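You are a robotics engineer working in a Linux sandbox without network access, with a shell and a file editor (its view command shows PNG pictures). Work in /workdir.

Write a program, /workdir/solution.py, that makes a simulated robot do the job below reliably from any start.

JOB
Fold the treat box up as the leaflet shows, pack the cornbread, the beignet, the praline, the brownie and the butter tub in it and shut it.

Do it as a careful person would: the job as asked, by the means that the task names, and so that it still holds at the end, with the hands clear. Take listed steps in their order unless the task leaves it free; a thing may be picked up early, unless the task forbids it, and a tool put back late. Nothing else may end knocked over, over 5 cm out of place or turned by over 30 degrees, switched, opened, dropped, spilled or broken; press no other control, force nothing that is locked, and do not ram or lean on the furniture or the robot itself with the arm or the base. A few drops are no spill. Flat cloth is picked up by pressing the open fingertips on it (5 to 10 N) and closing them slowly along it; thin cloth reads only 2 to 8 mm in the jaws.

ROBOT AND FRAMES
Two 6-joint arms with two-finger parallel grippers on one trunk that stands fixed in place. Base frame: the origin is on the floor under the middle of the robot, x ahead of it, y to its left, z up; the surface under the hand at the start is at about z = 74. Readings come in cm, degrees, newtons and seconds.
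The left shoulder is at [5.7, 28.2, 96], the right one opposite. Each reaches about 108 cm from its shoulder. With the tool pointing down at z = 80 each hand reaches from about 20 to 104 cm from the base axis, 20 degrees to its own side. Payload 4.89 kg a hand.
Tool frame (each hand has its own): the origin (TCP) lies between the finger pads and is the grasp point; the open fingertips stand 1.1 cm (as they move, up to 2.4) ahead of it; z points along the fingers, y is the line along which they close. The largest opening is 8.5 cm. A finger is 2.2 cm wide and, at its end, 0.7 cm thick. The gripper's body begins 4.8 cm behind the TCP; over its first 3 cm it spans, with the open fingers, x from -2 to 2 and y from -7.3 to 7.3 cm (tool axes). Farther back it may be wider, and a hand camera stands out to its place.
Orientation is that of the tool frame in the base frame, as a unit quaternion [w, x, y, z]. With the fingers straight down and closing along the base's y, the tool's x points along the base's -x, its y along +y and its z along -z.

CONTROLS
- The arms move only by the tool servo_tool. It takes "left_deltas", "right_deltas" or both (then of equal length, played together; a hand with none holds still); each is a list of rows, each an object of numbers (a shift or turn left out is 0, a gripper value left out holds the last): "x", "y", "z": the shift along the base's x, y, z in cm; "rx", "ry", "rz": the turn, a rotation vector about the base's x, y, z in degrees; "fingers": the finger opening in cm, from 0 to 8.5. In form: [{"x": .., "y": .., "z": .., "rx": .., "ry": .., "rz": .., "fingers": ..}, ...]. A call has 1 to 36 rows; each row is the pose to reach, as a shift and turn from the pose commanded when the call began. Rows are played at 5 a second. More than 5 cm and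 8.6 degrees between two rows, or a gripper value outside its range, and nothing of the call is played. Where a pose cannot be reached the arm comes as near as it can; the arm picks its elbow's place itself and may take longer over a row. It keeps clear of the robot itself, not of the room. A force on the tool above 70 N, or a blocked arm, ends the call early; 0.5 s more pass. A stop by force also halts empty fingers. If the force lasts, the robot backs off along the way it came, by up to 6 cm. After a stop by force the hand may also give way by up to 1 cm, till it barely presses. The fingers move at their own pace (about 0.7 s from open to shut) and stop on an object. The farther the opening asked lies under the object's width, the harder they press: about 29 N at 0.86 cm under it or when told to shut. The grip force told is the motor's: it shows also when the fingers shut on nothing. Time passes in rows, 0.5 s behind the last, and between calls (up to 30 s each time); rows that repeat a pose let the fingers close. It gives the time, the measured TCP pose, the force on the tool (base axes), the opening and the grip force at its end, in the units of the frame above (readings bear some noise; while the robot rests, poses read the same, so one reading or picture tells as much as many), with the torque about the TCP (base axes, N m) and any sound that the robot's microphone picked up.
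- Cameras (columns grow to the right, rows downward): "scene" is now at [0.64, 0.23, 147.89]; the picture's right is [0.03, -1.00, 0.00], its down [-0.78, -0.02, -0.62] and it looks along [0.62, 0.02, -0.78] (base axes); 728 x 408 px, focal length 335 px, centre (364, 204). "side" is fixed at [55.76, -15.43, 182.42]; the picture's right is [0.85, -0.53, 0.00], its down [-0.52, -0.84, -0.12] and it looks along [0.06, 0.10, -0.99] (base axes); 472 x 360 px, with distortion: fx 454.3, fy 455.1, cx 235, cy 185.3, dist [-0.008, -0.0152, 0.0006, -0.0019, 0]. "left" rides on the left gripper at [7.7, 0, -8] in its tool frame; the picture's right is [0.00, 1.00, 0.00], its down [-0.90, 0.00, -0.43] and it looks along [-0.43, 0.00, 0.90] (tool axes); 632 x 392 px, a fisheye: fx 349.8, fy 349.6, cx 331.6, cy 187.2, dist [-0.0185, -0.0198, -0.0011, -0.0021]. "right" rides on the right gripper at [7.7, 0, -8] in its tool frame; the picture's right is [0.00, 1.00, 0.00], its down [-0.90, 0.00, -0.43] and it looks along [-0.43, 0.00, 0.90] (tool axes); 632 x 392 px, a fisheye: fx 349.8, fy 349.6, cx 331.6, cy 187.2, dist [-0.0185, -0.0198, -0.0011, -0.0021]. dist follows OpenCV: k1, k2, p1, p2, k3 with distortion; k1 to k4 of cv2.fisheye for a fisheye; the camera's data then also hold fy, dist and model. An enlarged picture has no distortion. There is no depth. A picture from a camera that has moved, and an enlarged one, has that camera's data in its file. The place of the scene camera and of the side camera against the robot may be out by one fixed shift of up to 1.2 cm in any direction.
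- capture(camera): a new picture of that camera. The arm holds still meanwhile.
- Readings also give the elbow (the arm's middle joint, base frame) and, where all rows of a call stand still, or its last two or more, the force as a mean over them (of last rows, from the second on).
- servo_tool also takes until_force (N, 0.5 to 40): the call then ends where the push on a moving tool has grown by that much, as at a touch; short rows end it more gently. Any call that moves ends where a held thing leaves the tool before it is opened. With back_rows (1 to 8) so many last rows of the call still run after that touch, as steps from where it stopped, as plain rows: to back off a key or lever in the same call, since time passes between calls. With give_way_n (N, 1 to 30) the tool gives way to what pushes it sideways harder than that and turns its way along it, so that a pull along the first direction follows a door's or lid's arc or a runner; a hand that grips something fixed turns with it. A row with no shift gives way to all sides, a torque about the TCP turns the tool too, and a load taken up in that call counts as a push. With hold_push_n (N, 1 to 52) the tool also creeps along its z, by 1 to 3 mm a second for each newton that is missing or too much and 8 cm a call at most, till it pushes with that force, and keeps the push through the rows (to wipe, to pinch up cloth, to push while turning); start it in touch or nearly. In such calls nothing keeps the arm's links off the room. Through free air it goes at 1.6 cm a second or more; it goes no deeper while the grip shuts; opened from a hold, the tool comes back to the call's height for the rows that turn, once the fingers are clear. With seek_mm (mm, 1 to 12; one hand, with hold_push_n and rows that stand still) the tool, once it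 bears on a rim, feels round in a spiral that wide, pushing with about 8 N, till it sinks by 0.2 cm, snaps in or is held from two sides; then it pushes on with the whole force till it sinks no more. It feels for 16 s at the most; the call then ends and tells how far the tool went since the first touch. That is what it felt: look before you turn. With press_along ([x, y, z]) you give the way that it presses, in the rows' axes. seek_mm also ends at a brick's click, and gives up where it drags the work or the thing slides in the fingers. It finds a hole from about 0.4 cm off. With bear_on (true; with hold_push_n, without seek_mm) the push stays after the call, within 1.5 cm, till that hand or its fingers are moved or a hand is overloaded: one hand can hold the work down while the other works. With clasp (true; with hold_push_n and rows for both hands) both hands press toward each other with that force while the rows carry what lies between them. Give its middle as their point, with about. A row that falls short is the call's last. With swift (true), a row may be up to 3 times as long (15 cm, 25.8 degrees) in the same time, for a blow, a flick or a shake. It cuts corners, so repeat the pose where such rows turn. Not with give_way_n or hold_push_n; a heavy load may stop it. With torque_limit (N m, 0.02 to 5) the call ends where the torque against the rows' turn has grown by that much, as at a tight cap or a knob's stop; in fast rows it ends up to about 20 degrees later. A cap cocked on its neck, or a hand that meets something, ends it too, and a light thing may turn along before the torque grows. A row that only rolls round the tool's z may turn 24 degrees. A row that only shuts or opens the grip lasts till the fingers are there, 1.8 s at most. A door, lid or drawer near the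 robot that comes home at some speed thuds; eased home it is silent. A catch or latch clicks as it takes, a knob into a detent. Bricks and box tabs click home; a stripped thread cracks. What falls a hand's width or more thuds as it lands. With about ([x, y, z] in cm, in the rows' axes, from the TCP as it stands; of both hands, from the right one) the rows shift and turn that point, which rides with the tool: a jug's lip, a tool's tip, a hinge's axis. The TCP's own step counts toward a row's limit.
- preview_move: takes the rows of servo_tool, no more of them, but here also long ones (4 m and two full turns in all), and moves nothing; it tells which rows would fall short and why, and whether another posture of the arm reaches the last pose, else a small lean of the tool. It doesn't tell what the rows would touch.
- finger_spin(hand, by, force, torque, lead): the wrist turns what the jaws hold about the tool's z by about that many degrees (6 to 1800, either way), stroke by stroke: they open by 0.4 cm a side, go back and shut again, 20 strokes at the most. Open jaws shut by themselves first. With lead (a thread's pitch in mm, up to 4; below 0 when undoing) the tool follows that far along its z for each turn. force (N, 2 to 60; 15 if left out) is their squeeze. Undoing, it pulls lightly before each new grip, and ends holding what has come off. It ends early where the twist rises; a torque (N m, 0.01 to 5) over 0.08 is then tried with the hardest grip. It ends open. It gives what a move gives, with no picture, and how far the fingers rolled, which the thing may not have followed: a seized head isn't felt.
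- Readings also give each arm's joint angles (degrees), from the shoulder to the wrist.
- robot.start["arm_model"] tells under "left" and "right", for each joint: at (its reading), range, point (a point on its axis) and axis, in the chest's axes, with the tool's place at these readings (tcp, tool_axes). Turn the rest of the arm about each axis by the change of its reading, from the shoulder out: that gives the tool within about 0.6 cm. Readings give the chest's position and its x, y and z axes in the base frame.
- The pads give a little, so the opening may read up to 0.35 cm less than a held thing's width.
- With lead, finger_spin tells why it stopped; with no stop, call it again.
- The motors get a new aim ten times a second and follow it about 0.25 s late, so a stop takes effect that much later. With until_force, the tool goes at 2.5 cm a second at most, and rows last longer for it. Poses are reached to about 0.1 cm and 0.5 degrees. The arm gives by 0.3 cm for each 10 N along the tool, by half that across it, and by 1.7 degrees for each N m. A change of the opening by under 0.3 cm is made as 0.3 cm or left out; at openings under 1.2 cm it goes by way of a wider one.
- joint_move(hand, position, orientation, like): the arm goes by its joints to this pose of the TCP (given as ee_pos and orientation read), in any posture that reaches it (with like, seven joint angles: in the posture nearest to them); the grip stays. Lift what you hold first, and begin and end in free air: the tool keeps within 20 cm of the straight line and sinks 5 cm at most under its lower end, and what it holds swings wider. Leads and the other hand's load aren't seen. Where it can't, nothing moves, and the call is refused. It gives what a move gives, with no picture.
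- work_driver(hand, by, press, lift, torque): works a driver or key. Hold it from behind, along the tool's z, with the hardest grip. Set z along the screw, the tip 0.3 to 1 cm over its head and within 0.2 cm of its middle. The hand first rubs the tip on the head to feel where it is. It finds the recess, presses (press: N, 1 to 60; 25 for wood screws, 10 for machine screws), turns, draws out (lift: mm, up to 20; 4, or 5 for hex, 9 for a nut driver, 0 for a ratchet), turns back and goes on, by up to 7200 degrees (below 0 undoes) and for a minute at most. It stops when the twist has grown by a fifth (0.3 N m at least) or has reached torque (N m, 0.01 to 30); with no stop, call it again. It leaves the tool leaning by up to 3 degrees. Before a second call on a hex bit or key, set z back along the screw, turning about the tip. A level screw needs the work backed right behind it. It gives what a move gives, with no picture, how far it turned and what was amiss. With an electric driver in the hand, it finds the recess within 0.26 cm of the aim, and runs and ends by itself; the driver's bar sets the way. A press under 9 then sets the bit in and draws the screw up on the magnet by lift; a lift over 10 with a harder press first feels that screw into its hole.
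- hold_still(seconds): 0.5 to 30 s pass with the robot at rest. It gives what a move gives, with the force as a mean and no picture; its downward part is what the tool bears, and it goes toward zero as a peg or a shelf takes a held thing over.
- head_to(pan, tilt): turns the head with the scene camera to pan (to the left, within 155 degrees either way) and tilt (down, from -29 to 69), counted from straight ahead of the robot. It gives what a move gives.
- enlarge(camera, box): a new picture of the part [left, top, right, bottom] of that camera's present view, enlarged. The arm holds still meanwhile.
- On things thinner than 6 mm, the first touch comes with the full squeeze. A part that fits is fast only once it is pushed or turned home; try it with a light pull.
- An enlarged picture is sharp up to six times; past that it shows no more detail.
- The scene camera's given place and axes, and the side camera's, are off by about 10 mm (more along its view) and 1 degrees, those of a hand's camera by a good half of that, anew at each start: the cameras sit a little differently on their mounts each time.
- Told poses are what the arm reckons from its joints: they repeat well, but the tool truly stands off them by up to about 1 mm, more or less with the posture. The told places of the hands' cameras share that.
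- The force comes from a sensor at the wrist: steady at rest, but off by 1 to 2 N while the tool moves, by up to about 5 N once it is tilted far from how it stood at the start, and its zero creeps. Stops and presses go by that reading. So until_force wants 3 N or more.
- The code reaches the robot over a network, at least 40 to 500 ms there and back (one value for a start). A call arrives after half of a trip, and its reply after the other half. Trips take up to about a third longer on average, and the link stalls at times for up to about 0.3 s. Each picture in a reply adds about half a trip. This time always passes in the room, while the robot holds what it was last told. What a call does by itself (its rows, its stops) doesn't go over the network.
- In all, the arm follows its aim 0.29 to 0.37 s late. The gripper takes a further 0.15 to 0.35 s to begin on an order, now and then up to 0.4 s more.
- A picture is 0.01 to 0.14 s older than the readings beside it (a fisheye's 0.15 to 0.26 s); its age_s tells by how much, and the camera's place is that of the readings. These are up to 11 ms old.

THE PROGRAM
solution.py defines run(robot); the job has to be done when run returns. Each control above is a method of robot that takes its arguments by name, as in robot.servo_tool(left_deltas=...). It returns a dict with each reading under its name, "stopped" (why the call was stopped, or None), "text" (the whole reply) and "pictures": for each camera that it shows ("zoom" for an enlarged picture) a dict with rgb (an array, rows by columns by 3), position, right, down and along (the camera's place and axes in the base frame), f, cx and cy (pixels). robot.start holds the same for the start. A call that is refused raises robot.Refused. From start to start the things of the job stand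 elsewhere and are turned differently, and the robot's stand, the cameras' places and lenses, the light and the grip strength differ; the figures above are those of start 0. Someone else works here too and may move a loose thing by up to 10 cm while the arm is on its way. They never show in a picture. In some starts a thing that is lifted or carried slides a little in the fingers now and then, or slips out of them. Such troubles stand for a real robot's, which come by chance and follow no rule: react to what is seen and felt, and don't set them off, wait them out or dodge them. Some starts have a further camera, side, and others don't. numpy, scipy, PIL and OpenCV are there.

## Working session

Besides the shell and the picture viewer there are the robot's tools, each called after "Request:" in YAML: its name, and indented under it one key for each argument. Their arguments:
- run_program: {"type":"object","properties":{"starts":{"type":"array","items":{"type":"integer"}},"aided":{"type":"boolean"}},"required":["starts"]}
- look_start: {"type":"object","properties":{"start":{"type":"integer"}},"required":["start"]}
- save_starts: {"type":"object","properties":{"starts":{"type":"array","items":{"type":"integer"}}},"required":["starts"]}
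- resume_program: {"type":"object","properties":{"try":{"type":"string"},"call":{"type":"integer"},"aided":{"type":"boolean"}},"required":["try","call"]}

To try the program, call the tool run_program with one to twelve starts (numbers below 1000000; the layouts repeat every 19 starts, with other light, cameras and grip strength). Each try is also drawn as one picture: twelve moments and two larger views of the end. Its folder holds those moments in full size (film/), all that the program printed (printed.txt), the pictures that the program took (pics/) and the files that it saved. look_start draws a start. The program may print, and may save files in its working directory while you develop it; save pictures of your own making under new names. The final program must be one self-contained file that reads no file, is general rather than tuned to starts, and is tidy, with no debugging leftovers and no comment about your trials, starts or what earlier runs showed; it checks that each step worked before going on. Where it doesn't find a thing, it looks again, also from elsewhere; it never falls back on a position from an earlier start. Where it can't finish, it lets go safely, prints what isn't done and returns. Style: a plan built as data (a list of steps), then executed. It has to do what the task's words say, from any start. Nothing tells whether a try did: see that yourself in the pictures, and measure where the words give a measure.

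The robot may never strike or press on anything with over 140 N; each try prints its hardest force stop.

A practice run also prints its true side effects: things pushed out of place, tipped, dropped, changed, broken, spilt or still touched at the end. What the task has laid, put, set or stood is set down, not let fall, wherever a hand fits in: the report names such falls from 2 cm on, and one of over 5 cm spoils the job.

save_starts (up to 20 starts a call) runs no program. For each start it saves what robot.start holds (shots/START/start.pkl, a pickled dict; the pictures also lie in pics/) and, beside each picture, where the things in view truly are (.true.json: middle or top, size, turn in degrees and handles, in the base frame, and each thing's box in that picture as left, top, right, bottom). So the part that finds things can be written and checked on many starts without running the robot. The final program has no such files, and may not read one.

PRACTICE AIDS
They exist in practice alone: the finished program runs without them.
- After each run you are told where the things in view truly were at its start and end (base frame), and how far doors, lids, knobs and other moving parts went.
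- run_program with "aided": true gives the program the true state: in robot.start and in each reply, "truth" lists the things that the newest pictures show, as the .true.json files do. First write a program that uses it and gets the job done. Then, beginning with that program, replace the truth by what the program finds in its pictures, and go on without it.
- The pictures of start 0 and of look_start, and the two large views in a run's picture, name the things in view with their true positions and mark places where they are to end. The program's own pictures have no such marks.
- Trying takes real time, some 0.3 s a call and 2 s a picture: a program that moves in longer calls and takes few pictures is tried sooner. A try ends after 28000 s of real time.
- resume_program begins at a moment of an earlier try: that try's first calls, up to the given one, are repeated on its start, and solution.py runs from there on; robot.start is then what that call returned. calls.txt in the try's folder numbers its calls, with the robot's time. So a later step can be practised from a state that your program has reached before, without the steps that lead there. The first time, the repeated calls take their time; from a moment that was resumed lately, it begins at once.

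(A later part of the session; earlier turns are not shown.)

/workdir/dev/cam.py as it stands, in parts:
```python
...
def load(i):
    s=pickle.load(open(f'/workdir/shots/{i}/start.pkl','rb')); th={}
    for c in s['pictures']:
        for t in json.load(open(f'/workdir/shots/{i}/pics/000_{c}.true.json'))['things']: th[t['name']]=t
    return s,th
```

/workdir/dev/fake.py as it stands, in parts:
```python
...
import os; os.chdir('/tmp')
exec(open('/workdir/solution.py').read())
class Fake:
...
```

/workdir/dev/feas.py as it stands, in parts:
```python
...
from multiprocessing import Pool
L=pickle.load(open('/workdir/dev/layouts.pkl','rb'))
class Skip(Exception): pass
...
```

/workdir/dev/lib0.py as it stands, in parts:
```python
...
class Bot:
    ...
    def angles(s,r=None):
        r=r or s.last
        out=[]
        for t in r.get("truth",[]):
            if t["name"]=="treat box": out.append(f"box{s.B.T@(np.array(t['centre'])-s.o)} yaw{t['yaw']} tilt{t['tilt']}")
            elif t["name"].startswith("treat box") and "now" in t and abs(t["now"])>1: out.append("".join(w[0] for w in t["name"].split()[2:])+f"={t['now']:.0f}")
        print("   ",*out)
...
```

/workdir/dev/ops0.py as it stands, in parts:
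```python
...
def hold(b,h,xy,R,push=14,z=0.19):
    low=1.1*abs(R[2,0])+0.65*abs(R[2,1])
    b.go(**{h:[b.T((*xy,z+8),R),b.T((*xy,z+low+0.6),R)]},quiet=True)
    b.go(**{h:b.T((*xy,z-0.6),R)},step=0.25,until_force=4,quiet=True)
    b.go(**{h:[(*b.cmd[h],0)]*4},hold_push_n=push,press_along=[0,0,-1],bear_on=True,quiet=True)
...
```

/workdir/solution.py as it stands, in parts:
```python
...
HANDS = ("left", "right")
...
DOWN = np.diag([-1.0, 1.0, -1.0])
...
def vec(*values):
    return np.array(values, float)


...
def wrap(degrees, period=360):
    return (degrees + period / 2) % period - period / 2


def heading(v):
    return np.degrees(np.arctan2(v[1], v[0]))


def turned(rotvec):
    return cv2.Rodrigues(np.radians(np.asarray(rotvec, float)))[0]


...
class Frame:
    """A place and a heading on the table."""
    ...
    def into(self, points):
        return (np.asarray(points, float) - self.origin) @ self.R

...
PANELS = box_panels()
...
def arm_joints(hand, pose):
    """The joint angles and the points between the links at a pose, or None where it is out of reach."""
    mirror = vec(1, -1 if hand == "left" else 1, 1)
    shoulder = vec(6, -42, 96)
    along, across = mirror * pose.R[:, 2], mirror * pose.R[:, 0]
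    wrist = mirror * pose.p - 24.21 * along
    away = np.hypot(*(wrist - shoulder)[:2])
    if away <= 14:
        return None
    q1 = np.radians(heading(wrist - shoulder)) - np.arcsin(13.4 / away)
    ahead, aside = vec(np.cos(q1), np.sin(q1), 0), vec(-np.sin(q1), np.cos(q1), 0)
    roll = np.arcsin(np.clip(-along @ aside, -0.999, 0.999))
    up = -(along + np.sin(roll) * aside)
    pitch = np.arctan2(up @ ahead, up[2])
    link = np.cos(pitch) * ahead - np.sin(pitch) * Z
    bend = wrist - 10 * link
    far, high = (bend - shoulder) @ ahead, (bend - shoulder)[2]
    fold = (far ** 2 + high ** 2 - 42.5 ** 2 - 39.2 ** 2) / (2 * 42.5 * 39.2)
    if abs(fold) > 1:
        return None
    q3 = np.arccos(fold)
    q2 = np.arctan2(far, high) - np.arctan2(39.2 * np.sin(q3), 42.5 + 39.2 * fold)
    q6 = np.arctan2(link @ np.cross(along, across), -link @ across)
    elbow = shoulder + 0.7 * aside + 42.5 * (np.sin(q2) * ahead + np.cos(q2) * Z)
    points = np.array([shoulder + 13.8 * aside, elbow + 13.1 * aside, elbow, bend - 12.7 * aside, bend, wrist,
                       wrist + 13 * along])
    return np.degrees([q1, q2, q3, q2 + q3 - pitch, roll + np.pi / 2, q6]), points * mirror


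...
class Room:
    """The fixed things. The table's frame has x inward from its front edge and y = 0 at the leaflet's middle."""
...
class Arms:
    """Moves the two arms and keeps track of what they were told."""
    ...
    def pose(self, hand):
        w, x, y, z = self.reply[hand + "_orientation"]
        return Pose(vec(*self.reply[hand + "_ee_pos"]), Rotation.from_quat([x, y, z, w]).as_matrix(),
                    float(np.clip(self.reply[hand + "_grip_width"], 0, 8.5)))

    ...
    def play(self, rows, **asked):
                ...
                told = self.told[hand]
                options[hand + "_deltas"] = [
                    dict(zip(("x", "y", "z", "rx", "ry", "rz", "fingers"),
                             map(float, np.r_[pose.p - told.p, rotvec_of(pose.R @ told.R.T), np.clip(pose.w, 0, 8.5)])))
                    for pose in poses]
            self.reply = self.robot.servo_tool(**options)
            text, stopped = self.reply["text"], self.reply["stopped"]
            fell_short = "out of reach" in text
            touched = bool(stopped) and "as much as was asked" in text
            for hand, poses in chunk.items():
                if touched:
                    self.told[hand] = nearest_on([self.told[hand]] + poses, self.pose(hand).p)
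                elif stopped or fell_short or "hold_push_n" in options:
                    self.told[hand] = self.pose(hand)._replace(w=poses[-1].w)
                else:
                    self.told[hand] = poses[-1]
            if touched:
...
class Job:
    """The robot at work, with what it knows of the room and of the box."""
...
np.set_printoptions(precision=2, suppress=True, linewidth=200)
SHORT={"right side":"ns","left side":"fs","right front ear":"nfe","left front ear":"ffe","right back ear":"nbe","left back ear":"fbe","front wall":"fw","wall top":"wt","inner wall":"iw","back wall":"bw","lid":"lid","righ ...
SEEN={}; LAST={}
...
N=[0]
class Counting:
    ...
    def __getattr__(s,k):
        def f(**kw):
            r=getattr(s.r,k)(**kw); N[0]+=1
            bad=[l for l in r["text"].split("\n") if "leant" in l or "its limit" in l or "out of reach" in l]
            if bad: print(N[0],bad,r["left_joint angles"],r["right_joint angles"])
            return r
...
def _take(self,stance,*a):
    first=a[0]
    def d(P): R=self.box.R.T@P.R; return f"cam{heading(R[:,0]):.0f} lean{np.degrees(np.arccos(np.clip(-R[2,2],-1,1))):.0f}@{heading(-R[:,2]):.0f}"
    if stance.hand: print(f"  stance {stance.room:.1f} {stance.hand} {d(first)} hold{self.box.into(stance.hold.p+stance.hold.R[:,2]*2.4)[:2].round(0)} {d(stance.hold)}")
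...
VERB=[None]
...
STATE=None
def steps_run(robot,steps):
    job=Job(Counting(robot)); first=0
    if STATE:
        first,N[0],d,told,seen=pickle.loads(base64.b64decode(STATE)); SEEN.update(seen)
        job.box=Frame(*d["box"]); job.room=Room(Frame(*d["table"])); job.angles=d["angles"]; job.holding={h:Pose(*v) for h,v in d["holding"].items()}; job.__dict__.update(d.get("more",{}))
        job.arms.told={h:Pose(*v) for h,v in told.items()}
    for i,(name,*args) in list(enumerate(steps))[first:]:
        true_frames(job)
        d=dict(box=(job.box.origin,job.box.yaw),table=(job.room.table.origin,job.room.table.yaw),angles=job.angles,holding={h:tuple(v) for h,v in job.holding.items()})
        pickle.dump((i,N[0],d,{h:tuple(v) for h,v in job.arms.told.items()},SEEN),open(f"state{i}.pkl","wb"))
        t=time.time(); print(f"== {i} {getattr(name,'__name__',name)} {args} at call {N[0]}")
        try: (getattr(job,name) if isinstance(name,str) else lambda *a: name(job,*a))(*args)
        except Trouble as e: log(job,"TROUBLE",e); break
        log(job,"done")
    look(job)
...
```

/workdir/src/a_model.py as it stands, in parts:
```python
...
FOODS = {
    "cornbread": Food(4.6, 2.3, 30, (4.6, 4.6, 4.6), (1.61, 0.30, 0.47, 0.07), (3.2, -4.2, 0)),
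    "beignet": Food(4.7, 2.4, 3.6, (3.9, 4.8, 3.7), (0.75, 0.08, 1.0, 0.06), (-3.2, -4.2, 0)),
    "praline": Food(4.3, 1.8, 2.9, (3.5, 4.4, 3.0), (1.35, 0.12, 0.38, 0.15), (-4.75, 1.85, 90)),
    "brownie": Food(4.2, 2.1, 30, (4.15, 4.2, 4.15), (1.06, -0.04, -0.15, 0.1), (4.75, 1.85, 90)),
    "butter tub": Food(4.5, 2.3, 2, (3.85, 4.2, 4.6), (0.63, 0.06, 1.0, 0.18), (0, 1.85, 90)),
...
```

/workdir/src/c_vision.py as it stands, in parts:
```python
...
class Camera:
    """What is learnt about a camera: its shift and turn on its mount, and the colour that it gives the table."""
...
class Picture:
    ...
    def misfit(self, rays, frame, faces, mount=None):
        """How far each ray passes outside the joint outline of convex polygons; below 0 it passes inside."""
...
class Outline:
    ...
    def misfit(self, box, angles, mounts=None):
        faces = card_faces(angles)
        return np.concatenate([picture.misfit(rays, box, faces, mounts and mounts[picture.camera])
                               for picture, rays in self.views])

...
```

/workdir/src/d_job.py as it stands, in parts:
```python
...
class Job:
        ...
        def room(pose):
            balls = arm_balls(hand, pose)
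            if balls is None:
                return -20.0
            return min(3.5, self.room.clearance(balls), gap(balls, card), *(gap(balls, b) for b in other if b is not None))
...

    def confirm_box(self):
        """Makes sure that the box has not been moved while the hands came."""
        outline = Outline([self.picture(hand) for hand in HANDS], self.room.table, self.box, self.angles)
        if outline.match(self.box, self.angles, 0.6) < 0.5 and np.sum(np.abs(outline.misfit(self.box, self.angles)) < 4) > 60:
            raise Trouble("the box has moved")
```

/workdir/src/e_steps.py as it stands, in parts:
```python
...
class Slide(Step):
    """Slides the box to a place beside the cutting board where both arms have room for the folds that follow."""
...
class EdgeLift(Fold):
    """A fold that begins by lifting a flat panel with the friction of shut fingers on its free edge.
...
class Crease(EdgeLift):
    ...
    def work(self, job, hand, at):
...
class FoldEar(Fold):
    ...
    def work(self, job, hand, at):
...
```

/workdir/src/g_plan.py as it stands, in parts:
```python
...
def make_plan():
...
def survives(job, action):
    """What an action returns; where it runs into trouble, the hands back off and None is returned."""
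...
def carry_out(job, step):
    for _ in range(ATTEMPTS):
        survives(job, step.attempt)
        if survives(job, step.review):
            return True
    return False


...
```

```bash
        arms.move(hand, [self.beside(job, at, 11.3, z) for z in (7.5, 4.2)], dwell=1)
        arms.move(hand, [self.beside(job, at, 9.62, 4.2)], step=0.5, dwell=2)
        arms.move(hand, [self.beside(job, at, 10.6, z) for z in (4.4, 9)])


def pressing_back_ears(job):
    """The fingers lean over the back ears on their way to the base, which keeps the sides upright."""
    return pressing(job, [(0, -4), (0, -3), (0, -2)])


class RaiseFront(EdgeLift):
    """Lifts the front strip by its end and pushes it up, so that it stays standing."""

    name, panel, length = "fold up the front wall", "inner wall", 5.22
    outcome, accepted = {"front wall": 48, "wall top": 14, "inner wall": 12}, {"front wall": (30, 100)}

    @staticmethod
    def curl_point(wall, curl, along):
        """(y, z) of the point of the inner wall's outer face that lies so far from its crease."""
        top = min(0.78 * curl, 90)
        return folded("inner wall", (0, 13.35 + along, 0), {"front wall": wall, "wall top": top, "inner wall": curl - top})[1:]

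    def pushes(self, at):
        return [at(*self.curl_point(wall, curl, 4.1) - (13.35, 0), (wall - 40) / 40) for wall, curl in ((48, 62), (62, 60), (75, 58))]

    def works(self, job):
        return [Way(at, [at(6, 8), at(6, 0), *self.pushes(at)], handicap) for at, handicap in self.edge_pushes(job, (0,))]

    def holds(self, job):
        return pressing_back_ears(job)

    def work(self, job, hand, at):
        path = [self.curl_point(wall, curl, 5.22) - (18.57, 0.2)
                for wall, curl in ((0, 12), (2, 17), (5, 23), (10, 30), (15, 39), (21, 47), (28, 54), (36, 60))]
        self.lift(job.arms, hand, at, path, job.angles.get("front wall", 0) > 8)
        job.arms.move(hand, self.pushes(at), step=1, dwell=5)
        job.arms.move(hand, [at(2.5, 8.5, 0.8), at(4, 13, 0.8)])


class TuckFront(Fold):
    """Rolls the inner wall over the ears with one finger and pinches it home against the front wall."""

    name = "roll the inner wall over the ears"
    outcome, accepted = {"front wall": 90, "wall top": 90, "inner wall": 90}, {"front wall": (80, 100)}
    # (y of the inner finger, height, opening)
    PUSH = [(18, 7, 4.6), (13.5, 7.6, 4.6), (10, 8.4, 4.6), (7, 8.6, 4.6)]
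    ROLL = [(5.2, 7.8, 4.6), (4.3, 6.6, 4.5), (4, 5.6, 4.3), (4, 4.8, 3.9), (4.1, 3.3, 3.6)]
    PINCH = [(4.5, 2.2, 3.15), (5.0, 1.6, 2.6), (5.5, 1.6, 2.1), (6.0, 1.7, 1.6), (6.5, 1.85, 1.1), (7.22, 2.0, 0)]

    def __init__(self):
        self.pinched = False

    def works(self, job):
        ways = []
        for camera, aside in product((0, 180), (0, -10, 10)):
            def at(y, z, w, camera=camera, aside=aside):
                return job.box.tip((0, y + w / 2, z), tool(camera, 0, aside), w)
            ways.append(Way(at, [at(18, 14, 4.6)] + [at(*p) for p in self.PUSH[::3] + self.ROLL[2:3] + self.PINCH[-1:]], abs(aside) / 40))
        return ways

    def holds(self, job):
        return pressing_back_ears(job)

    def work(self, job, hand, at):
        arms = job.arms
        arms.move(hand, [at(*p) for p in self.PUSH], step=1.5)
        arms.move(hand, [at(*p) for p in self.ROLL], step=0.4)
        for p in self.PINCH:
            arms.move(hand, [at(*p)], step=0.4, dwell=2)
            if arms.force(hand)[2] > 15:
                break
        arms.move(hand, [arms.told[hand]], dwell=5)
        self.pinched = arms.pose(hand).w < 1.0
        arms.move(hand, [at(5.9, 2, 2.6)], dwell=4)
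        arms.move(hand, [at(5.9, 9, 2.6)], step=2)

    def review(self, job):
        return super().review(job) and self.pinched


class LockFront(Step):
    """Presses on the front wall till the inner wall's two tabs have clicked into their slots."""

    name = "press the tabs home"

    def __init__(self):
        self.presses = [((0,), 24), ((4.7, -4.7), 24), ((0, 4.7, -4.7), 34)]

    def attempt(self, job):
        spots, force = self.presses.pop(0)
        for x in spots:
            if job.arms.clicks < 2:
                hand, way = max(product(HANDS, pressing_front_wall(job, x)),
                                key=lambda choice: min(job.room_for(choice[0], choice[1].poses)[0], ENOUGH))
                job.travel_alone(hand, way.poses)
                job.hold_down(hand, way.poses[1], force)
                job.arms.wait(2)
                job.let_go()

    def review(self, job):
        job.inspect()
        return job.arms.clicks >= 2


class LiftLid(Fold):
    """Takes the lid by its upright flap and bends it up, so that it stays off the table."""

    name = "lift the lid off the table"
    outcome = {"back wall": 12, "lid": 15}
    # (back wall, lid, flap)
    SHAPES = [(0, 0, 64), (1, 8, 65), (3, 16, 66), (7, 23, 67), (14, 28, 68), (26, 31, 68)]

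    def works(self, job):
        ways = []
        for camera in (0, 180):
            def at(wall, lid, flap, w=0.0, along=1.8, camera=camera):
                point = folded("flap", (0, -27.07 - along, CARD / 2), {"back wall": wall, "lid": lid, "flap": flap})
                return job.box.tip(point, tool(camera, 90, wall + lid + flap - 90), w)
            ways.append(Way(at, [at(*self.lies(job), 3.5, 9)] + [at(*shape) for shape in self.SHAPES[::2] + self.SHAPES[-1:]], 0))
        return ways

    @staticmethod
    def lies(job):
        return job.angles.get("back wall", 0), job.angles.get("lid", 0), 64

    def holds(self, job):
        return pressing_front_wall(job)

    def work(self, job, hand, at):
        arms, first = job.arms, self.lies(job)
        arms.move(hand, [at(*first, 3.5), at(*first)], step=2, dwell=5)
        arms.move(hand, [at(*shape) for shape in self.SHAPES if sum(shape) > sum(first) + 4], step=1.5, dwell=10)
        arms.move(hand, [at(12, 17, 64), at(12, 17, 64, 3.5)], step=2, dwell=4)
        arms.move(hand, [at(12, 17, 64, 3.5, 9)], step=2)

    def review(self, job):
        return super().review(job) and folded("lid", (0, -27.07, 0), job.angles)[2] > 4.5


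class RaiseLid(Fold):
    """Pushes the lid on from behind with shut fingers till the back wall stands."""

    name = "fold up the back wall"
    outcome, accepted = {"back wall": 45, "lid": 25}, {"back wall": (28, 100)}
    # (back wall, lid, how far from the lid's end the fingers touch it)
    PATH = [(15, 17, 4.5), (28, 18, 4), (42, 19, 3.5), (58, 20, 3), (74, 21, 3), (90, 27, 3), (90, 38, 3), (90, 48, 3)]

    def works(self, job):
        ways = []
        for camera, lean in product((-90, 0, 180), (30, 20)):
            def at(wall, lid, inside=3.0, off=0.0, camera=camera, lean=lean):
                corner = folded("lid", (0, -27.07, 0), {"back wall": wall, "lid": lid})
                slope = max(wall + lid, 90 - lean)
                point = corner + inside * vec(0, cos(slope), -sin(slope)) - off * vec(0, sin(slope), cos(slope))
                return job.box.tip(point, tool(camera, -90, lean), 0.0, tool(camera).T @ Y * (1.1, 0.7, 0))
            ways.append(Way(at, [at(8, 12, -8, 4), at(8, 12, 4.5, 1.5)] + [at(*p) for p in self.PATH[1::2]], (30 - lean) / 30))
        return ways

    def holds(self, job):
        return pressing_front_wall(job)

    def work(self, job, hand, at):
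        arms = job.arms
        arms.move(hand, [at(8, 12, 4.5, 1.5)], step=2)
        arms.move(hand, [at(*p) for p in self.PATH], step=1.5, dwell=1)
        arms.wait(5)
        arms.move(hand, [at(88, 32), at(65, 28), at(45, 22), at(35, 18, 3, 1), at(35, 18, -6, 2)], step=2)


class ShutLid(Fold):
    """One open hand pushes the lid over and backs the box; the other bends the flap in and presses the lid home."""

    name = "shut the lid"
    outcome = {"back wall": 88, "lid": 91, "flap": 88, "far wing": 92, "near wing": 92}
    accepted = {"back wall": (80, 100), "flap": (70, 125), "far wing": (78, 125), "near wing": (78, 125)}
    # (back wall, lid) and (lid, flap)
    OVER = [(35, 22, 5), (45, 26), (60, 28), (75, 30), (90, 33), (90, 42), (90, 50)]
    TUCK = [(62, 66), (63, 78), (64, 90), (66, 102), (71, 105), (76, 105)]

    @staticmethod
    def on_flap(job, lid, flap, off=0.0):
        point = folded("flap", (0, -27.07 - 2.9, -off), {"back wall": 90, "lid": lid, "flap": flap})
        return job.box.tip(point, tool(90, 90, 15), 0.0, (-1.1, 0, 0))

    @staticmethod
    def on_lid(job, lid, off=0.0):
        point = folded("lid", (0, -12.87 - 11.5, -off), {"back wall": 90, "lid": lid})
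        return job.box.tip(point, tool(90, 90, 15), 0.0, (1.1 if lid > 75 else 0, 0, 0))

    def works(self, job):
        ways = []
        for camera in (0, 180):
            def at(wall, lid, back=0.0, camera=camera):
                point = folded("lid", (0, -12.87 - 7.7, 0), {"back wall": wall, "lid": lid}) - back * Y
                return job.box.tip(point, tool(camera, -90, 38), 8.5, tool(camera).T @ Y * 4.25)
            ways.append(Way(at, [raised(at(35, 22, 7), 12)] + [at(*shape) for shape in self.OVER[::2] + [(90, 58)]], 0))
        return ways

    def holds(self, job):
        way = pressing_front_wall(job)[0]
        return [way._replace(poses=way.poses + [self.on_flap(job, 58, 60, 2), self.on_lid(job, 74, 2), self.on_lid(job, 90)])]

    def work(self, job, hand, at):
        arms, helper = job.arms, OTHER[hand]
        arms.move(hand, [at(*shape) for shape in self.OVER], step=2, dwell=1)
        job.holder = None
        arms.move(helper, [raised(arms.told[helper], 1.5), self.on_flap(job, 70, 40, 3)], step=1.5, dwell=2)
        arms.take_as_told(helper)
        arms.move(hand, [at(90, 58, -0.3)], step=0.6, dwell=1)
        arms.move(helper, [self.on_flap(job, 58, 60, 2), self.on_flap(job, 58, 62)], step=1.5)
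        for shape in self.TUCK:
            arms.move(helper, [self.on_flap(job, *shape)], step=0.4, dwell=1)
        clear = [self.on_flap(job, 76, 105, 1.5), raised(self.on_flap(job, 76, 105, 2), 5), self.on_lid(job, 74, 2)]
        arms.move(helper, clear, step=1.5, dwell=1)
        arms.move(helper, [self.on_lid(job, lid) for lid in (76, 83, 90.5)], step=0.5, dwell=1)
        arms.wait(4)
        arms.move(helper, [self.on_lid(job, 90, off) for off in (2, 12)])
        arms.move(hand, [at(90, 58, 2), raised(at(90, 58, 4), 10)])

    def review(self, job):
        return super().review(job) and job.angles["back wall"] + job.angles["lid"] > 173
E
cat > src/f_pack.py <<'E'


Grasp = namedtuple("Grasp", "score hand turn lean opening slot_turn")


class Pack(Step):
    """Lifts a food with a light grip and sets it down in its slot in the box."""

    GRIP_HEIGHT, HOVER, CARRY = 0.75, 2.6, 7.0

    def __init__(self, item):
        self.name, self.item, self.food = f"pack the {item}", item, FOODS[item]

    def find(self, job):
        """Looks for the foods that are not yet packed: on the cutting board first, then on either side of it."""
        table, names = job.room.table, [name for name in FOODS if name not in job.packed]

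        def allowed(points):
            x, y, _ = np.moveaxis(job.box.into(points), -1, 0)
            return (np.abs(table.into(points)[..., 0] - 11) < 11.5) & ((np.abs(x) > 10) | (np.abs(y + 5) > 14))

        job.foods = {}
        for along, turn in ((0, 0), (-10, 45), (10, -45)):
            point = job.board.origin + table.R @ vec(0, along, 0)
            picture, = job.look(left=views("left", point, turn, (28, 24)))
            for name, lump in find_foods(picture, names, job.board, allowed).items():
                job.foods[name], _ = fit_food(picture, FOODS[name], self.resting(job, lump), 1)
            if self.item in job.foods:
                return
        raise Trouble(f"the {self.item} is not in view")

    @staticmethod
    def resting(job, point, yaw=0.0):
        """The frame of a food at this point, on the cutting board or else on the table."""
        on_board = (np.abs(job.board.into(point)[:2]) < BOARD[0][:, :2].max(0)).all()
        return Frame((*point[:2], TABLE_HEIGHT + BOARD_HEIGHT * on_board), yaw)

    def at_food(self, job, grasp, up=0.0, w=None):
        w = grasp.opening if w is None else w
        return job.foods[self.item].tip((0, 0, self.GRIP_HEIGHT + up), tool(grasp.turn, grasp.turn, grasp.lean), w)

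    def at_slot(self, job, grasp, up=0.0, w=None):
        w = self.food.width if w is None else w
        return job.box.tip((*self.food.slot[:2], CARD + self.GRIP_HEIGHT + up), tool(grasp.slot_turn, grasp.slot_turn, grasp.lean), w)

    def best_grasp(self, job):
        """The grasp that leaves most room for the fingers between the foods, and for the arm."""
        place, food, card = job.foods[self.item], self.food, job.card()
        others = np.vstack([job.box.out(along_outline([(*corner, 0) for corner in PANELS["base"].outline], 0.5))] +
                           [frame.out(along_outline(food_faces(FOODS[name])[3], 0.5))
                            for name, frame in job.foods.items() if name != self.item])
        grasps = []
        for turn, lean in product(range(0, 360, 90 if food.squareness > 2 else 15), (0, 12, -12, 22, -22)):
            across, along, _ = moved(place, (0, 0, turn)).into(others).T
            beside = np.abs(across - 1.2 * sin(lean)) < 1.5 + 1.2 * abs(sin(lean))
            spare = np.min(np.abs(along[beside]), initial=9) - food.width / 2 - 0.85
            for hand, slot_turn in product(HANDS, (food.slot[2] + 90, food.slot[2] - 90)):
                grasp = Grasp(0, hand, turn, lean, food.width + np.clip(spare, 0.7, 1.8), slot_turn)
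                poses = [at(job, grasp, up) for at in (self.at_food, self.at_slot) for up in (0, self.CARRY)]
                room, balls = job.room_for(hand, poses)
                if balls is not None:
                    room = min(room, gap(arm_balls(hand, poses[2])[:HAND_BALLS], card) + 1.0)
                    swing = abs(arm_joints(hand, poses[0])[0][5] - arm_joints(hand, poses[2])[0][5])
                    grasps.append(grasp._replace(score=min(room, 1.2, 2 * spare - 0.8) - abs(lean) / 60 - swing / 900))
        grasp = max(grasps, default=None, key=lambda grasp: grasp.score)
        if grasp is None or grasp.score < -1:
            raise NoWay(f"no room to take the {self.item}")
        return grasp

    def hover(self, job):
        """Brings a hand just over the food, following it if it has been moved; returns the grasp."""
        for _ in range(4):
            if self.item not in job.foods:
                self.find(job)
            grasp, thought = self.best_grasp(job), job.foods[self.item]
            job.travel_alone(grasp.hand, [self.at_food(job, grasp, self.CARRY), self.at_slot(job, grasp, self.CARRY)])
            job.arms.move(grasp.hand, [self.at_food(job, grasp, self.HOVER)], step=2, dwell=3)
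            place, seen = fit_food(job.picture(grasp.hand), self.food, thought, 1.5)
            turn = wrap(place.yaw - thought.yaw, 90) if self.food.squareness > 2 else 0
            if seen > 0.5 and np.linalg.norm(place.origin - thought.origin) < 0.6 and abs(turn) < 12:
                job.foods[self.item] = Frame(place.origin, thought.yaw + turn)
                return grasp
            job.arms.move(grasp.hand, [self.at_food(job, grasp, self.CARRY)])
            job.foods = {}
        raise Trouble(f"the {self.item} does not lie where it was seen")

    def grip(self, job, grasp):
        """Closes the fingers a little further each time, till they hold without denting; returns their opening."""
        arms, hand, w = job.arms, grasp.hand, self.food.width - 0.25
        while w > self.food.width - 1.0:
            arms.move(hand, [self.at_food(job, grasp, 0, w + 0.55)], dwell=3)
            arms.move(hand, [self.at_food(job, grasp, 0, w)], dwell=4)
            force = np.median([arms.reply[hand + "_finger_force"]] + [arms.wait(0.5)[hand + "_finger_force"] for _ in range(2)])
            if force > 2:
                return w
            w -= 0.11
        arms.move(hand, [self.at_food(job, grasp)], dwell=3)
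        raise Trouble(f"the fingers do not feel the {self.item}")

    def attempt(self, job):
        arms, grasp = job.arms, self.hover(job)
        hand = grasp.hand
        try:
            arms.move(hand, [self.at_food(job, grasp, self.HOVER)], dwell=1)
            if arms.move(hand, [self.at_food(job, grasp)], step=0.3, until_force=3):
                raise Trouble(f"the fingers came down on something by the {self.item}")
            w = self.grip(job, grasp)
            arms.carrying = True
            arms.move(hand, [self.at_food(job, grasp, up, w) for up in (0.5, 1.5, self.CARRY)], step=2)
            job.travel(**{hand: self.at_slot(job, grasp, self.CARRY, w)})
            arms.move(hand, [self.at_slot(job, grasp, 3, w)], step=1.5, dwell=1)
            held = arms.reply[hand + "_finger_force"] > 0.8
            arms.move(hand, [self.at_slot(job, grasp, 0, w)], step=0.3, dwell=1, until_force=3.5)
        finally:
            arms.carrying = False
            del job.foods[self.item]
        up = (arms.told[hand].p - self.at_slot(job, grasp, 0, w).p)[2]
        arms.move(hand, [self.at_slot(job, grasp, up, self.food.width + 0.6)], dwell=4)
        arms.move(hand, [self.at_slot(job, grasp, self.CARRY, self.food.width + 0.6)], step=1.5)
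        if held:
            job.packed.append(self.item)

    def review(self, job):
        return self.item in job.packed
E
cat > src/g_plan.py <<'E'


# ---------------------------------------------------------------- the plan

ATTEMPTS = 3


def make_plan():
    tray = [fold_side("far"), fold_side("near"),
            *(FoldEar(side, end) for end in ("back", "front") for side in ("near", "far")),
            RaiseFront(), TuckFront()]
    lid = [fold_wing("far"), fold_wing("near"), fold_flap(), LiftLid(), RaiseLid()]
    shut = ShutLid()
    return [Survey(), SlideBlank(tray), *tray, LockFront(), SlideTray(lid + [shut]), *lid, *map(Pack, FOODS), shut]


def survives(job, action):
    """What an action returns; where it runs into trouble, the hands back off and None is returned."""
    try:
        return action(job)
    except (Trouble, job.robot.Refused) as trouble:
        print(f"  {trouble}")
    try:
        job.back_off()
    except (Trouble, job.robot.Refused) as trouble:
        print(f"  the hands could not back off: {trouble}")
    return None


def carry_out(job, step):
    for _ in range(ATTEMPTS):
        survives(job, step.attempt)
        if survives(job, step.review):
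            return True
    return False


def run(robot):
    job, plan = Job(robot), make_plan()
    for index, step in enumerate(plan):
        print(step.name)
        if not carry_out(job, step):
            survives(job, Job.back_off)
            print("Not done: " + "; ".join(left.name for left in plan[index:]))
            return
    print("The box is folded, packed and shut.")
E
python3 - <<'E'
s=open('/workdir/src/b_arms.py').read()
s=s.replace('''        self.take_in(self.robot.hold_still(seconds=seconds))''','''        self.take_in(self.robot.hold_still(seconds=seconds))
        return self.reply''')
open('/workdir/src/b_arms.py','w').write(s)
E
python3 -c "
import json;t=json.load(open('/workdir/shots/5/pics/000_scene.true.json')) if 0 else None" ; ls /workdir/shots/5 /workdir/shots/5/pics; cat /workdir/dev/cam.py; python3 - <<'E'
import sys; sys.path.insert(0,'/workdir/dev')
from cam import load
s,th=load(5)
for k in ('treat box','treat box lid','treat box left side','cornbread','teal cutting board'): print(th.get(k))
print(list(th))
E
```

```text
/workdir/shots/5:
pics
start.pkl

/workdir/shots/5/pics:
000_left.json
000_left.png
000_left.true.json
000_right.json
000_right.png
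000_right.true.json
000_scene.json
000_scene.png
000_scene.true.json
000_side.json
000_side.png
000_side.true.json
import json,cv2,numpy as np,pickle
def project(c,P):
    D=np.asarray(P,float)-np.array(c['position']); x=D@np.array(c['right']); y=D@np.array(c['down']); z=D@np.array(c['along'])
    fy=c.get('fy',c['f'])
    if c.get('model')=='fisheye':
        r=np.hypot(x,y)+1e-9; t=np.arctan2(r,z); k=c['dist']; td=t*(1+k[0]*t**2+k[1]*t**4+k[2]*t**6+k[3]*t**8)
        return c['cx']+c['f']*td*x/r, c['cy']+fy*td*y/r
    x=x/z;y=y/z
    if 'dist' in c:
        k1,k2,p1,p2,k3=c['dist']; r2=x*x+y*y; g=1+k1*r2+k2*r2**2+k3*r2**3
        x,y=x*g+2*p1*x*y+p2*(r2+2*x*x), y*g+p1*(r2+2*y*y)+2*p2*x*y
    return c['cx']+c['f']*x, c['cy']+fy*y
def load(i):
    s=pickle.load(open(f'/workdir/shots/{i}/start.pkl','rb')); th={}
    for c in s['pictures']:
        for t in json.load(open(f'/workdir/shots/{i}/pics/000_{c}.true.json'))['things']: th[t['name']]=t
    return s,th
{'name': 'treat box', 'centre': [68.9, -23.1, 74.1], 'size': [17.2, 14.9, 0.2], 'yaw': 178.0, 'tilt': 0, 'foot_top_z': [74.0, 74.2], 'box': [219, 197, 275, 250]}
None
None
{'name': 'cornbread', 'centre': [57.0, 21.4, 75.9], 'size': [4.6, 4.6, 2.3], 'yaw': -86.0, 'tilt': 0, 'foot_top_z': [74.8, 77.1], 'box': [177, 100, 193, 118]}
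{'name': 'teal cutting board', 'centre': [61.0, 13.4, 74.4], 'size': [24.0, 17.0, 0.8], 'yaw': -90.0, 'tilt': 0, 'foot_top_z': [74.0, 74.8], 'box': [172, 93, 232, 166]}
['treat box', 'cornbread', 'treat box inside', 'beignet', 'praline', 'brownie', 'butter tub', 'treat box right side', 'treat box right front ear', 'treat box right back ear', 'treat box front wall', 'box leaflet', 'treat box wall top', 'treat box inner wall', 'treat box back wall', 'teal cutting board']
```

```bash
cd /workdir; cat > dev/dbg2.py <<'E'


import pickle, base64, time
np.set_printoptions(precision=2, suppress=True, linewidth=200)
SEEN={}; N=[0]; T=[0]; STATE=None; VERB=[False]
def key(n): return n[10:].replace('left','far').replace('right','near').replace('lid wing','wing').replace('lid flap','flap')
def short(n): return ''.join(w[0] for w in n.split()) if ' ' in n else n
def true_angles(): return {key(n):t['now'] for n,t in SEEN.items() if n.startswith('treat box ') and 'now' in t and t['n']>=N[0]-3}
def true_box():
    b=SEEN.get("treat box"); return b and Frame((*b["centre"][:2],74),b["yaw"]+180)
def off(F,G,per=360): return f"{G.into(F.origin)[:2]}{wrap(F.yaw-G.yaw,per):+.1f}" if G else "?"
def true_food(n):
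    t=SEEN.get(n); return t and Frame((*t['centre'][:2],74.8),t['yaw'])
class Counting:
    def __init__(s,robot):
        s.r=robot; s.start=robot.start; s.Refused=robot.Refused; s.note(robot.start)
    def note(s,r):
        for t in r.get("truth") or []: SEEN[t["name"]]=dict(t,n=N[0])
        T[0]=r.get("t",T[0])
    def __getattr__(s,k):
        if k.startswith('__'): raise AttributeError(k)
        def f(**kw):
            r=getattr(s.r,k)(**kw); N[0]+=1; s.note(r)
            bad=[l[:110] for l in r["text"].split("\n") if any(w in l for w in("leant","its limit","out of reach","heard"))]
            if r.get("stopped") and "as much as was asked" not in r["text"]: bad.append(r["stopped"][:90])
            if bad: print("   !",N[0],bad)
            return r
        return f
def wrapm(cls,name,after):
    old=getattr(cls,name)
    def new(self,*a,**k):
        r=old(self,*a,**k); after(r,self,*a,**k); return r
    setattr(cls,name,new)
LASTM=[0,0]
def _m(r,self,box,angles,within=0.25): LASTM[:]=[r,int(np.sum(np.abs(self.misfit(box,angles))<4))]
wrapm(Outline,'match',_m)
def _i(r,job,unsure=()):
    ta=true_angles(); o=[f"{short(n)}{job.angles.get(n,0):.0f}/{ta[n]:.0f}" if n in ta else f"{short(n)}{job.angles.get(n,0):.0f}" for n in PANELS if n in unsure or (n in ta and abs(ta[n]-job.angles.get(n,0))>7)]
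    print(f"   saw {off(job.box,true_box())} m{LASTM[0]:.2f}/{LASTM[1]}",*o)
wrapm(Job,'inspect',_i)
wrapm(Job,'confirm_box',lambda r,job:(LASTM[0]<0.75 or LASTM[1]<100) and print(f"   confirm m{LASTM[0]:.2f}/{LASTM[1]} {off(job.box,true_box())}"))
wrapm(Survey,'attempt',lambda r,s,job:print(f"   survey {off(job.box,true_box())} m{LASTM[0]:.2f} box",job.room.table.into(job.box.origin)[:2],round(wrap(job.box.yaw-job.room.table.yaw)),"board",off(job.board,true_food('teal cutting board'),90)))
REH=[0]
_bp=Slide.best_place
def _best(self,job):
    REH[0]=1; r=_bp(self,job); REH[0]=0; print("   goal",job.room.table.into(r.origin)[:2],round(wrap(r.yaw-job.room.table.yaw))); return r
Slide.best_place=_best
def _st(s,self,job):
    def d(P): R=job.box.R.T@P.R; return f"cam{heading(R[:,0]):.0f} lean{np.degrees(np.arccos(np.clip(-R[2,2],-1,1))):.0f}@{heading(-R[:,2]):.0f}"
    if not REH[0] and (VERB[0] or s.room<1): print(f"   stance {s.room:.1f}",*((s.hand,d(s.work.poses[0]),"hold",job.box.into(s.hold.poses[1].p+s.hold.poses[1].R[:,2]*2.4)[:2].round(0),d(s.hold.poses[1])) if s.hand else ()))
wrapm(Fold,'stance',_st)
wrapm(Pack,'hover',lambda g,s,job:print(f"   hover {off(job.foods[s.item],true_food(s.item),90)} {g.hand} score{g.score:.1f} turn{g.turn} lean{g.lean} open{g.opening:.1f}"))
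wrapm(Pack,'grip',lambda w,s,job,g:print(f"   grip {w:.2f} reads {job.arms.pose(g.hand).w:.2f} {job.arms.reply[g.hand+'_finger_force']}N"))
def _pk(r,s,job):
    t=SEEN.get(s.item)
    if t: print("   put",job.box.into(t['centre'])-(*s.food.slot[:2],0),'tilt',t['tilt'],'age',N[0]-t['n'])
wrapm(Pack,'review',_pk)
def zoom(job,p=(0,0,2),rad=14,cam="scene"):
    c=job.robot.capture(camera=cam)["pictures"][cam]
    d=job.box.out(p)-c["position"]; z=d@c["along"]
    u=c["cx"]+c["f"]*(d@c["right"])/z; v=c["cy"]+c["f"]*(d@c["down"])/z; k=rad*c["f"]/z; H,W=c["rgb"].shape[:2]
    job.robot.enlarge(camera=cam,box=[int(max(0,u-k*W/H)),int(max(0,v-k)),int(min(W,u+k*W/H)),int(min(H,v+k))])
def pack(x):
    if isinstance(x,Frame): return ('F',x.origin,x.yaw)
    if isinstance(x,Room): return ('R',pack(x.table))
    if isinstance(x,Camera): return ('C',x.__dict__)
    if isinstance(x,Pose): return ('P',*x)
    if isinstance(x,dict): return {k:pack(v) for k,v in x.items()}
    return x
def unpack(x):
    if isinstance(x,dict): return {k:unpack(v) for k,v in x.items()}
    if isinstance(x,tuple):
        if x[0]=='C': c=Camera(1,1); c.__dict__.update(x[1]); return c
        return {'F':Frame,'P':Pose,'R':lambda t:Room(unpack(t))}[x[0]](*x[1:])
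    return x
def edit_plan(plan): return plan
def run(robot):
    job=Job(Counting(robot)); plan=edit_plan(make_plan()); first=0
    if STATE:
        first,N[0],d,told,job.arms.clicks=pickle.loads(base64.b64decode(STATE)); job.__dict__.update(unpack(d)); job.arms.told=unpack(told)
    for i,step in list(enumerate(plan))[first:]:
        pickle.dump((i,N[0],pack({k:v for k,v in job.__dict__.items() if k not in('robot','arms')}),pack(job.arms.told),job.arms.clicks),open(f"state{i}.pkl","wb"))
        print(f"{i} {step.name[:34]} #{N[0]} t{T[0]:.0f}")
        if not carry_out(job,step): print("GAVE UP"); survives(job,Job.back_off); break
    else: print("ALL DONE",f"t{T[0]:.0f}")
    if job.box: zoom(job)
E
cat > dev/mk2.sh <<'E'
#!/bin/bash
# mk2.sh [extra.py|-] [run_dir state_index]
cd /workdir; cat src/[a-g]_*.py dev/dbg2.py > solution.py
if [ -n "$1" ] && [ "$1" != "-" ]; then cat $1 >> solution.py; fi
if [ -n "$2" ]; then python3 - "$2" "$3" <<'PY'
import sys,base64,glob,pickle
d=glob.glob(f'/workdir/runs/{sys.argv[1]}*')[0]; f=glob.glob(f'{d}/**/state{sys.argv[2]}.pkl',recursive=True)[0]
b=open(f,'rb').read(); print(d,'call',pickle.loads(b)[1])
open('/workdir/solution.py','a').write(f'STATE={base64.b64encode(b)!r}\n')
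PY
fi
E
chmod +x dev/mk2.sh
cat > dev/fake2.py <<'E'
"dry run without physics or pictures"
import sys,json,time,io,contextlib; sys.path.insert(0,'/workdir/dev')
from cam import load
import os; os.chdir('/tmp')
exec(open('/workdir/solution.py').read())
L=pickle.load(open('/workdir/dev/layouts.pkl','rb')); CUR={}
class Fake:
    Refused=RuntimeError
    def __init__(s,i):
        st,th=load(i); s.start=dict(st); s.t=0; CUR.update(i=i,th=th)
        s.P={h:(vec(*st[h+'_ee_pos']),DOWN,8.5) for h in HANDS}
    def rep(s,stop=None):
        r=dict(s.start); r['t']=s.t; r['text']='as much as was asked' if stop else ''; r['stopped']=stop
        for h,(p,R,w) in s.P.items():
            q=Rotation.from_matrix(R).as_quat(); r[h+'_ee_pos']=p; r[h+'_orientation']=[q[3],*q[:3]]; r[h+'_grip_width']=w; r[h+'_finger_force']=3
        return r
    def servo_tool(s,**kw):
        touch=kw.get('until_force')==4
        for h in HANDS:
            rows=kw.get(h+'_deltas')
            if not rows: continue
            A=np.array([[r[k] for k in('x','y','z','rx','ry','rz')] for r in rows]); A=np.vstack([np.zeros(6),A])
            assert len(rows)<=36 and np.linalg.norm(np.diff(A[:,:3],axis=0),axis=1).max()<=5.0
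            Rs=Rotation.from_rotvec(np.radians(A[:,3:])); assert np.degrees((Rs[1:]*Rs[:-1].inv()).magnitude()).max()<=8.6
            f=0.6 if touch else 1
            p,R,w=s.P[h]; s.P[h]=(p+f*A[-1,:3],turned(f*A[-1,3:])@R,rows[-1]['fingers']); n=len(rows)
        s.t+=n*.2+.9
        return s.rep('touch' if touch else None)
    def capture(s,**kw): s.t+=.5; return s.rep()
    def hold_still(s,seconds): s.t+=seconds+.3; return s.rep()
    enlarge=head_to=capture
class Outline:
    def __init__(s,*a): pass
    def match(s,*a): LASTM[:]=1,999; return 1
    def calibrate(s,b): return b
    def fit(s,b,a,u): return b,a
class Pic:
    card=blue=warm=0; border=lambda *a:0
Job.picture=lambda s,c:Pic()
find_table=lambda p:Frame(*L[CUR['i']]['table']); find_box=lambda *a:Frame(*L[CUR['i']]['box']); find_board=lambda *a:Frame(*L[CUR['i']]['board'])
search=lambda p,v,f,a,*k:(a,0); refine=lambda p,r,f,a:a
find_foods=lambda p,names,*a:{n:vec(*CUR['th'][n]['centre']) for n in names}
def fit_food(p,food,a,r):
    t=CUR['th'][[n for n in FOODS if FOODS[n] is food][0]]; return Frame(a.origin,t['yaw']),1
EdgeLift.bear_on_edge=lambda s,*a:s.length-0.3
K=[0]
def _f(s,h): K[0]+=1; return vec(0,0,5.0)
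Arms.force=_f
EdgeLift.feel_table=lambda s,*a:(0.0,vec(0,0,0))
wrapm(LockFront,'attempt',lambda r,s,job:setattr(job.arms,'clicks',2))
zoom=lambda *a:0
def one(i):
    t=time.time(); SEEN.clear(); N[0]=0; b=io.StringIO()
    with contextlib.redirect_stdout(b): run(Fake(i))
    out=[]; 
    for l in b.getvalue().splitlines():
        if l[0].isdigit(): step=l.split()[0]
        elif not any(w in l for w in('saw','survey','grip')) or len(sys.argv)>2:
            if 'hover' in l and 'score1.' in l and 'lean0' in l: continue
            out.append(step+':'+' '.join(l.split()))
    return f"L{i} cpu{time.time()-t:.0f} calls{N[0]} "+' | '.join(out)
from multiprocessing import Pool
with Pool(2) as p:
    for r in p.imap(one,eval(sys.argv[1])): print(r,flush=True)
E
dev/mk2.sh; OMP_NUM_THREADS=1 python3 dev/fake2.py "[5,3]"
```

```text
L5 cpu11 calls302 1:goal [ 17. -41.6] 0 | 11:goal [ 17. -31.1] 0 | 21:hover ? right score0.9 turn105 lean0 open6.3 | 22:ALL DONE t784
L3 cpu22 calls304 1:goal [ 15.5 -40.7] -10 | 11:goal [ 17. -29.] 0 | 21:hover ? right score0.9 turn105 lean0 open6.3 | 22:ALL DONE t809
```

```bash
cd /workdir; OMP_NUM_THREADS=1 python3 dev/fake2.py "range(19)" | cut -c1-700
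```

```text
L0 cpu22 calls300 1:goal [ 15.5 -41.79] -10 | 11:goal [ 16.5 -32.49] -20 | 12:stance -0.0 right cam-180 lean13@-180 hold [ -2. -17.] cam120 lean25@120 | 21:hover ? left score0.9 turn75 lean0 open6.3 | 22:ALL DONE t769
L1 cpu14 calls302 1:goal [ 17. -43.75] 0 | 11:goal [ 17. -34.45] -10 | 21:hover ? left score0.9 turn90 lean0 open6.3 | 22:ALL DONE t767
L2 cpu37 calls302 1:goal [ 17. -39.65] 0 | 4:stance 0.8 left cam80 lean0@-180 hold [3. 2.] cam180 lean38@-0 | 8:stance 0.6 left cam90 lean13@-90 hold [ 0. -2.] cam-90 lean25@-90 | 11:goal [ 17. -29.15] 0 | 12:stance 0.8 left cam180 lean13@-180 hold [ -2. -23.] cam-90 lean25@-90 | 21:hover ? left score0.9 turn105 lean0 open6.3 | 22:ALL DONE t778
L3 cpu22 calls304 1:goal [ 15.5 -40.7] -10 | 11:goal [ 17. -29.] 0 | 21:hover ? right score0.9 turn105 lean0 open6.3 | 22:ALL DONE t809
L4 cpu21 calls303 1:goal [ 15.5 -40.7] -10 | 11:goal [ 17. -30.2] -10 | 21:hover ? right score0.9 turn105 lean0 open6.3 | 22:ALL DONE t795
L5 cpu10 calls302 1:goal [ 17. -41.6] 0 | 11:goal [ 17. -31.1] 0 | 21:hover ? right score0.9 turn105 lean0 open6.3 | 22:ALL DONE t784
L6 cpu20 calls302 1:goal [ 15.5 -40.7] -10 | 11:goal [ 17. -29.] 0 | 21:hover ? left score0.9 turn105 lean0 open6.3 | 22:ALL DONE t790
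L7 cpu22 calls303 1:goal [ 15.5 -40.7] -10 | 11:goal [ 17. -30.2] -10 | 21:hover ? right score0.9 turn105 lean0 open6.3 | 22:ALL DONE t788
L8 cpu20 calls301 1:goal [ 15.5 -40.7] -10 | 11:goal [ 17. -29.] 0 | 21:hover ? right score0.9 turn120 lean0 open6.3 | 22:ALL DONE t785
L9 cpu21 calls303 1:goal [ 15.5 -40.7] -10 | 11:goal [ 17. -29.] 0 | 21:hover ? right score0.9 turn105 lean0 open6.3 | 22:ALL DONE t800
L10 cpu38 calls302 1:goal [ 17. -42.83] 0 | 4:stance 0.6 left cam80 lean0@-180 hold [3. 2.] cam180 lean38@-0 | 11:goal [ 17. -32.33] 0 | 12:stance 0.8 left cam180 lean13@-180 hold [ -2. -23.] cam-90 lean25@-90 | 21:hover ? left score0.9 turn105 lean0 open6.3 | 22:ALL DONE t789
L11 cpu14 calls301 1:goal [ 17. -42.37] 0 | 11:goal [ 19. -31.87] 0 | 21:hover ? left score0.9 turn105 lean0 open6.3 | 22:ALL DONE t768
L12 cpu13 calls304 1:goal [ 17. -43.26] 0 | 11:goal [ 17. -32.76] 0 | 21:hover ? right score0.9 turn105 lean0 open6.3 | 22:ALL DONE t806
L13 cpu21 calls303 1:goal [ 15.5 -40.7] -10 | 11:goal [ 17. -29.] 0 | 21:hover ? right score0.9 turn120 lean0 open6.3 | 22:ALL DONE t802
L14 cpu13 calls303 1:goal [ 17. -42.63] 0 | 11:goal [ 17. -32.13] 0 | 21:hover ? right score0.9 turn105 lean0 open6.3 | 22:ALL DONE t799
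L15 cpu12 calls304 1:goal [ 17. -40.5] 0 | 11:goal [ 17. -30.] 0 | 21:hover ? right score0.9 turn105 lean0 open6.3 | 22:ALL DONE t795
L16 cpu12 calls304 1:goal [ 17. -41.62] 0 | 11:goal [ 17. -31.12] 0 | 21:hover ? right score0.9 turn105 lean0 open6.3 | 22:ALL DONE t811
L17 cpu20 calls302 1:goal [ 15.5 -40.7] -10 | 11:goal [ 17. -29.] 0 | 21:hover ? right score0.9 turn105 lean0 open6.3 | 22:ALL DONE t794
L18 cpu12 calls302 1:goal [ 17. -44.27] 0 | 11:goal [ 17. -33.77] 0 | 21:hover ? right score0.9 turn105 lean0 open6.3 | 22:ALL DONE t794
```

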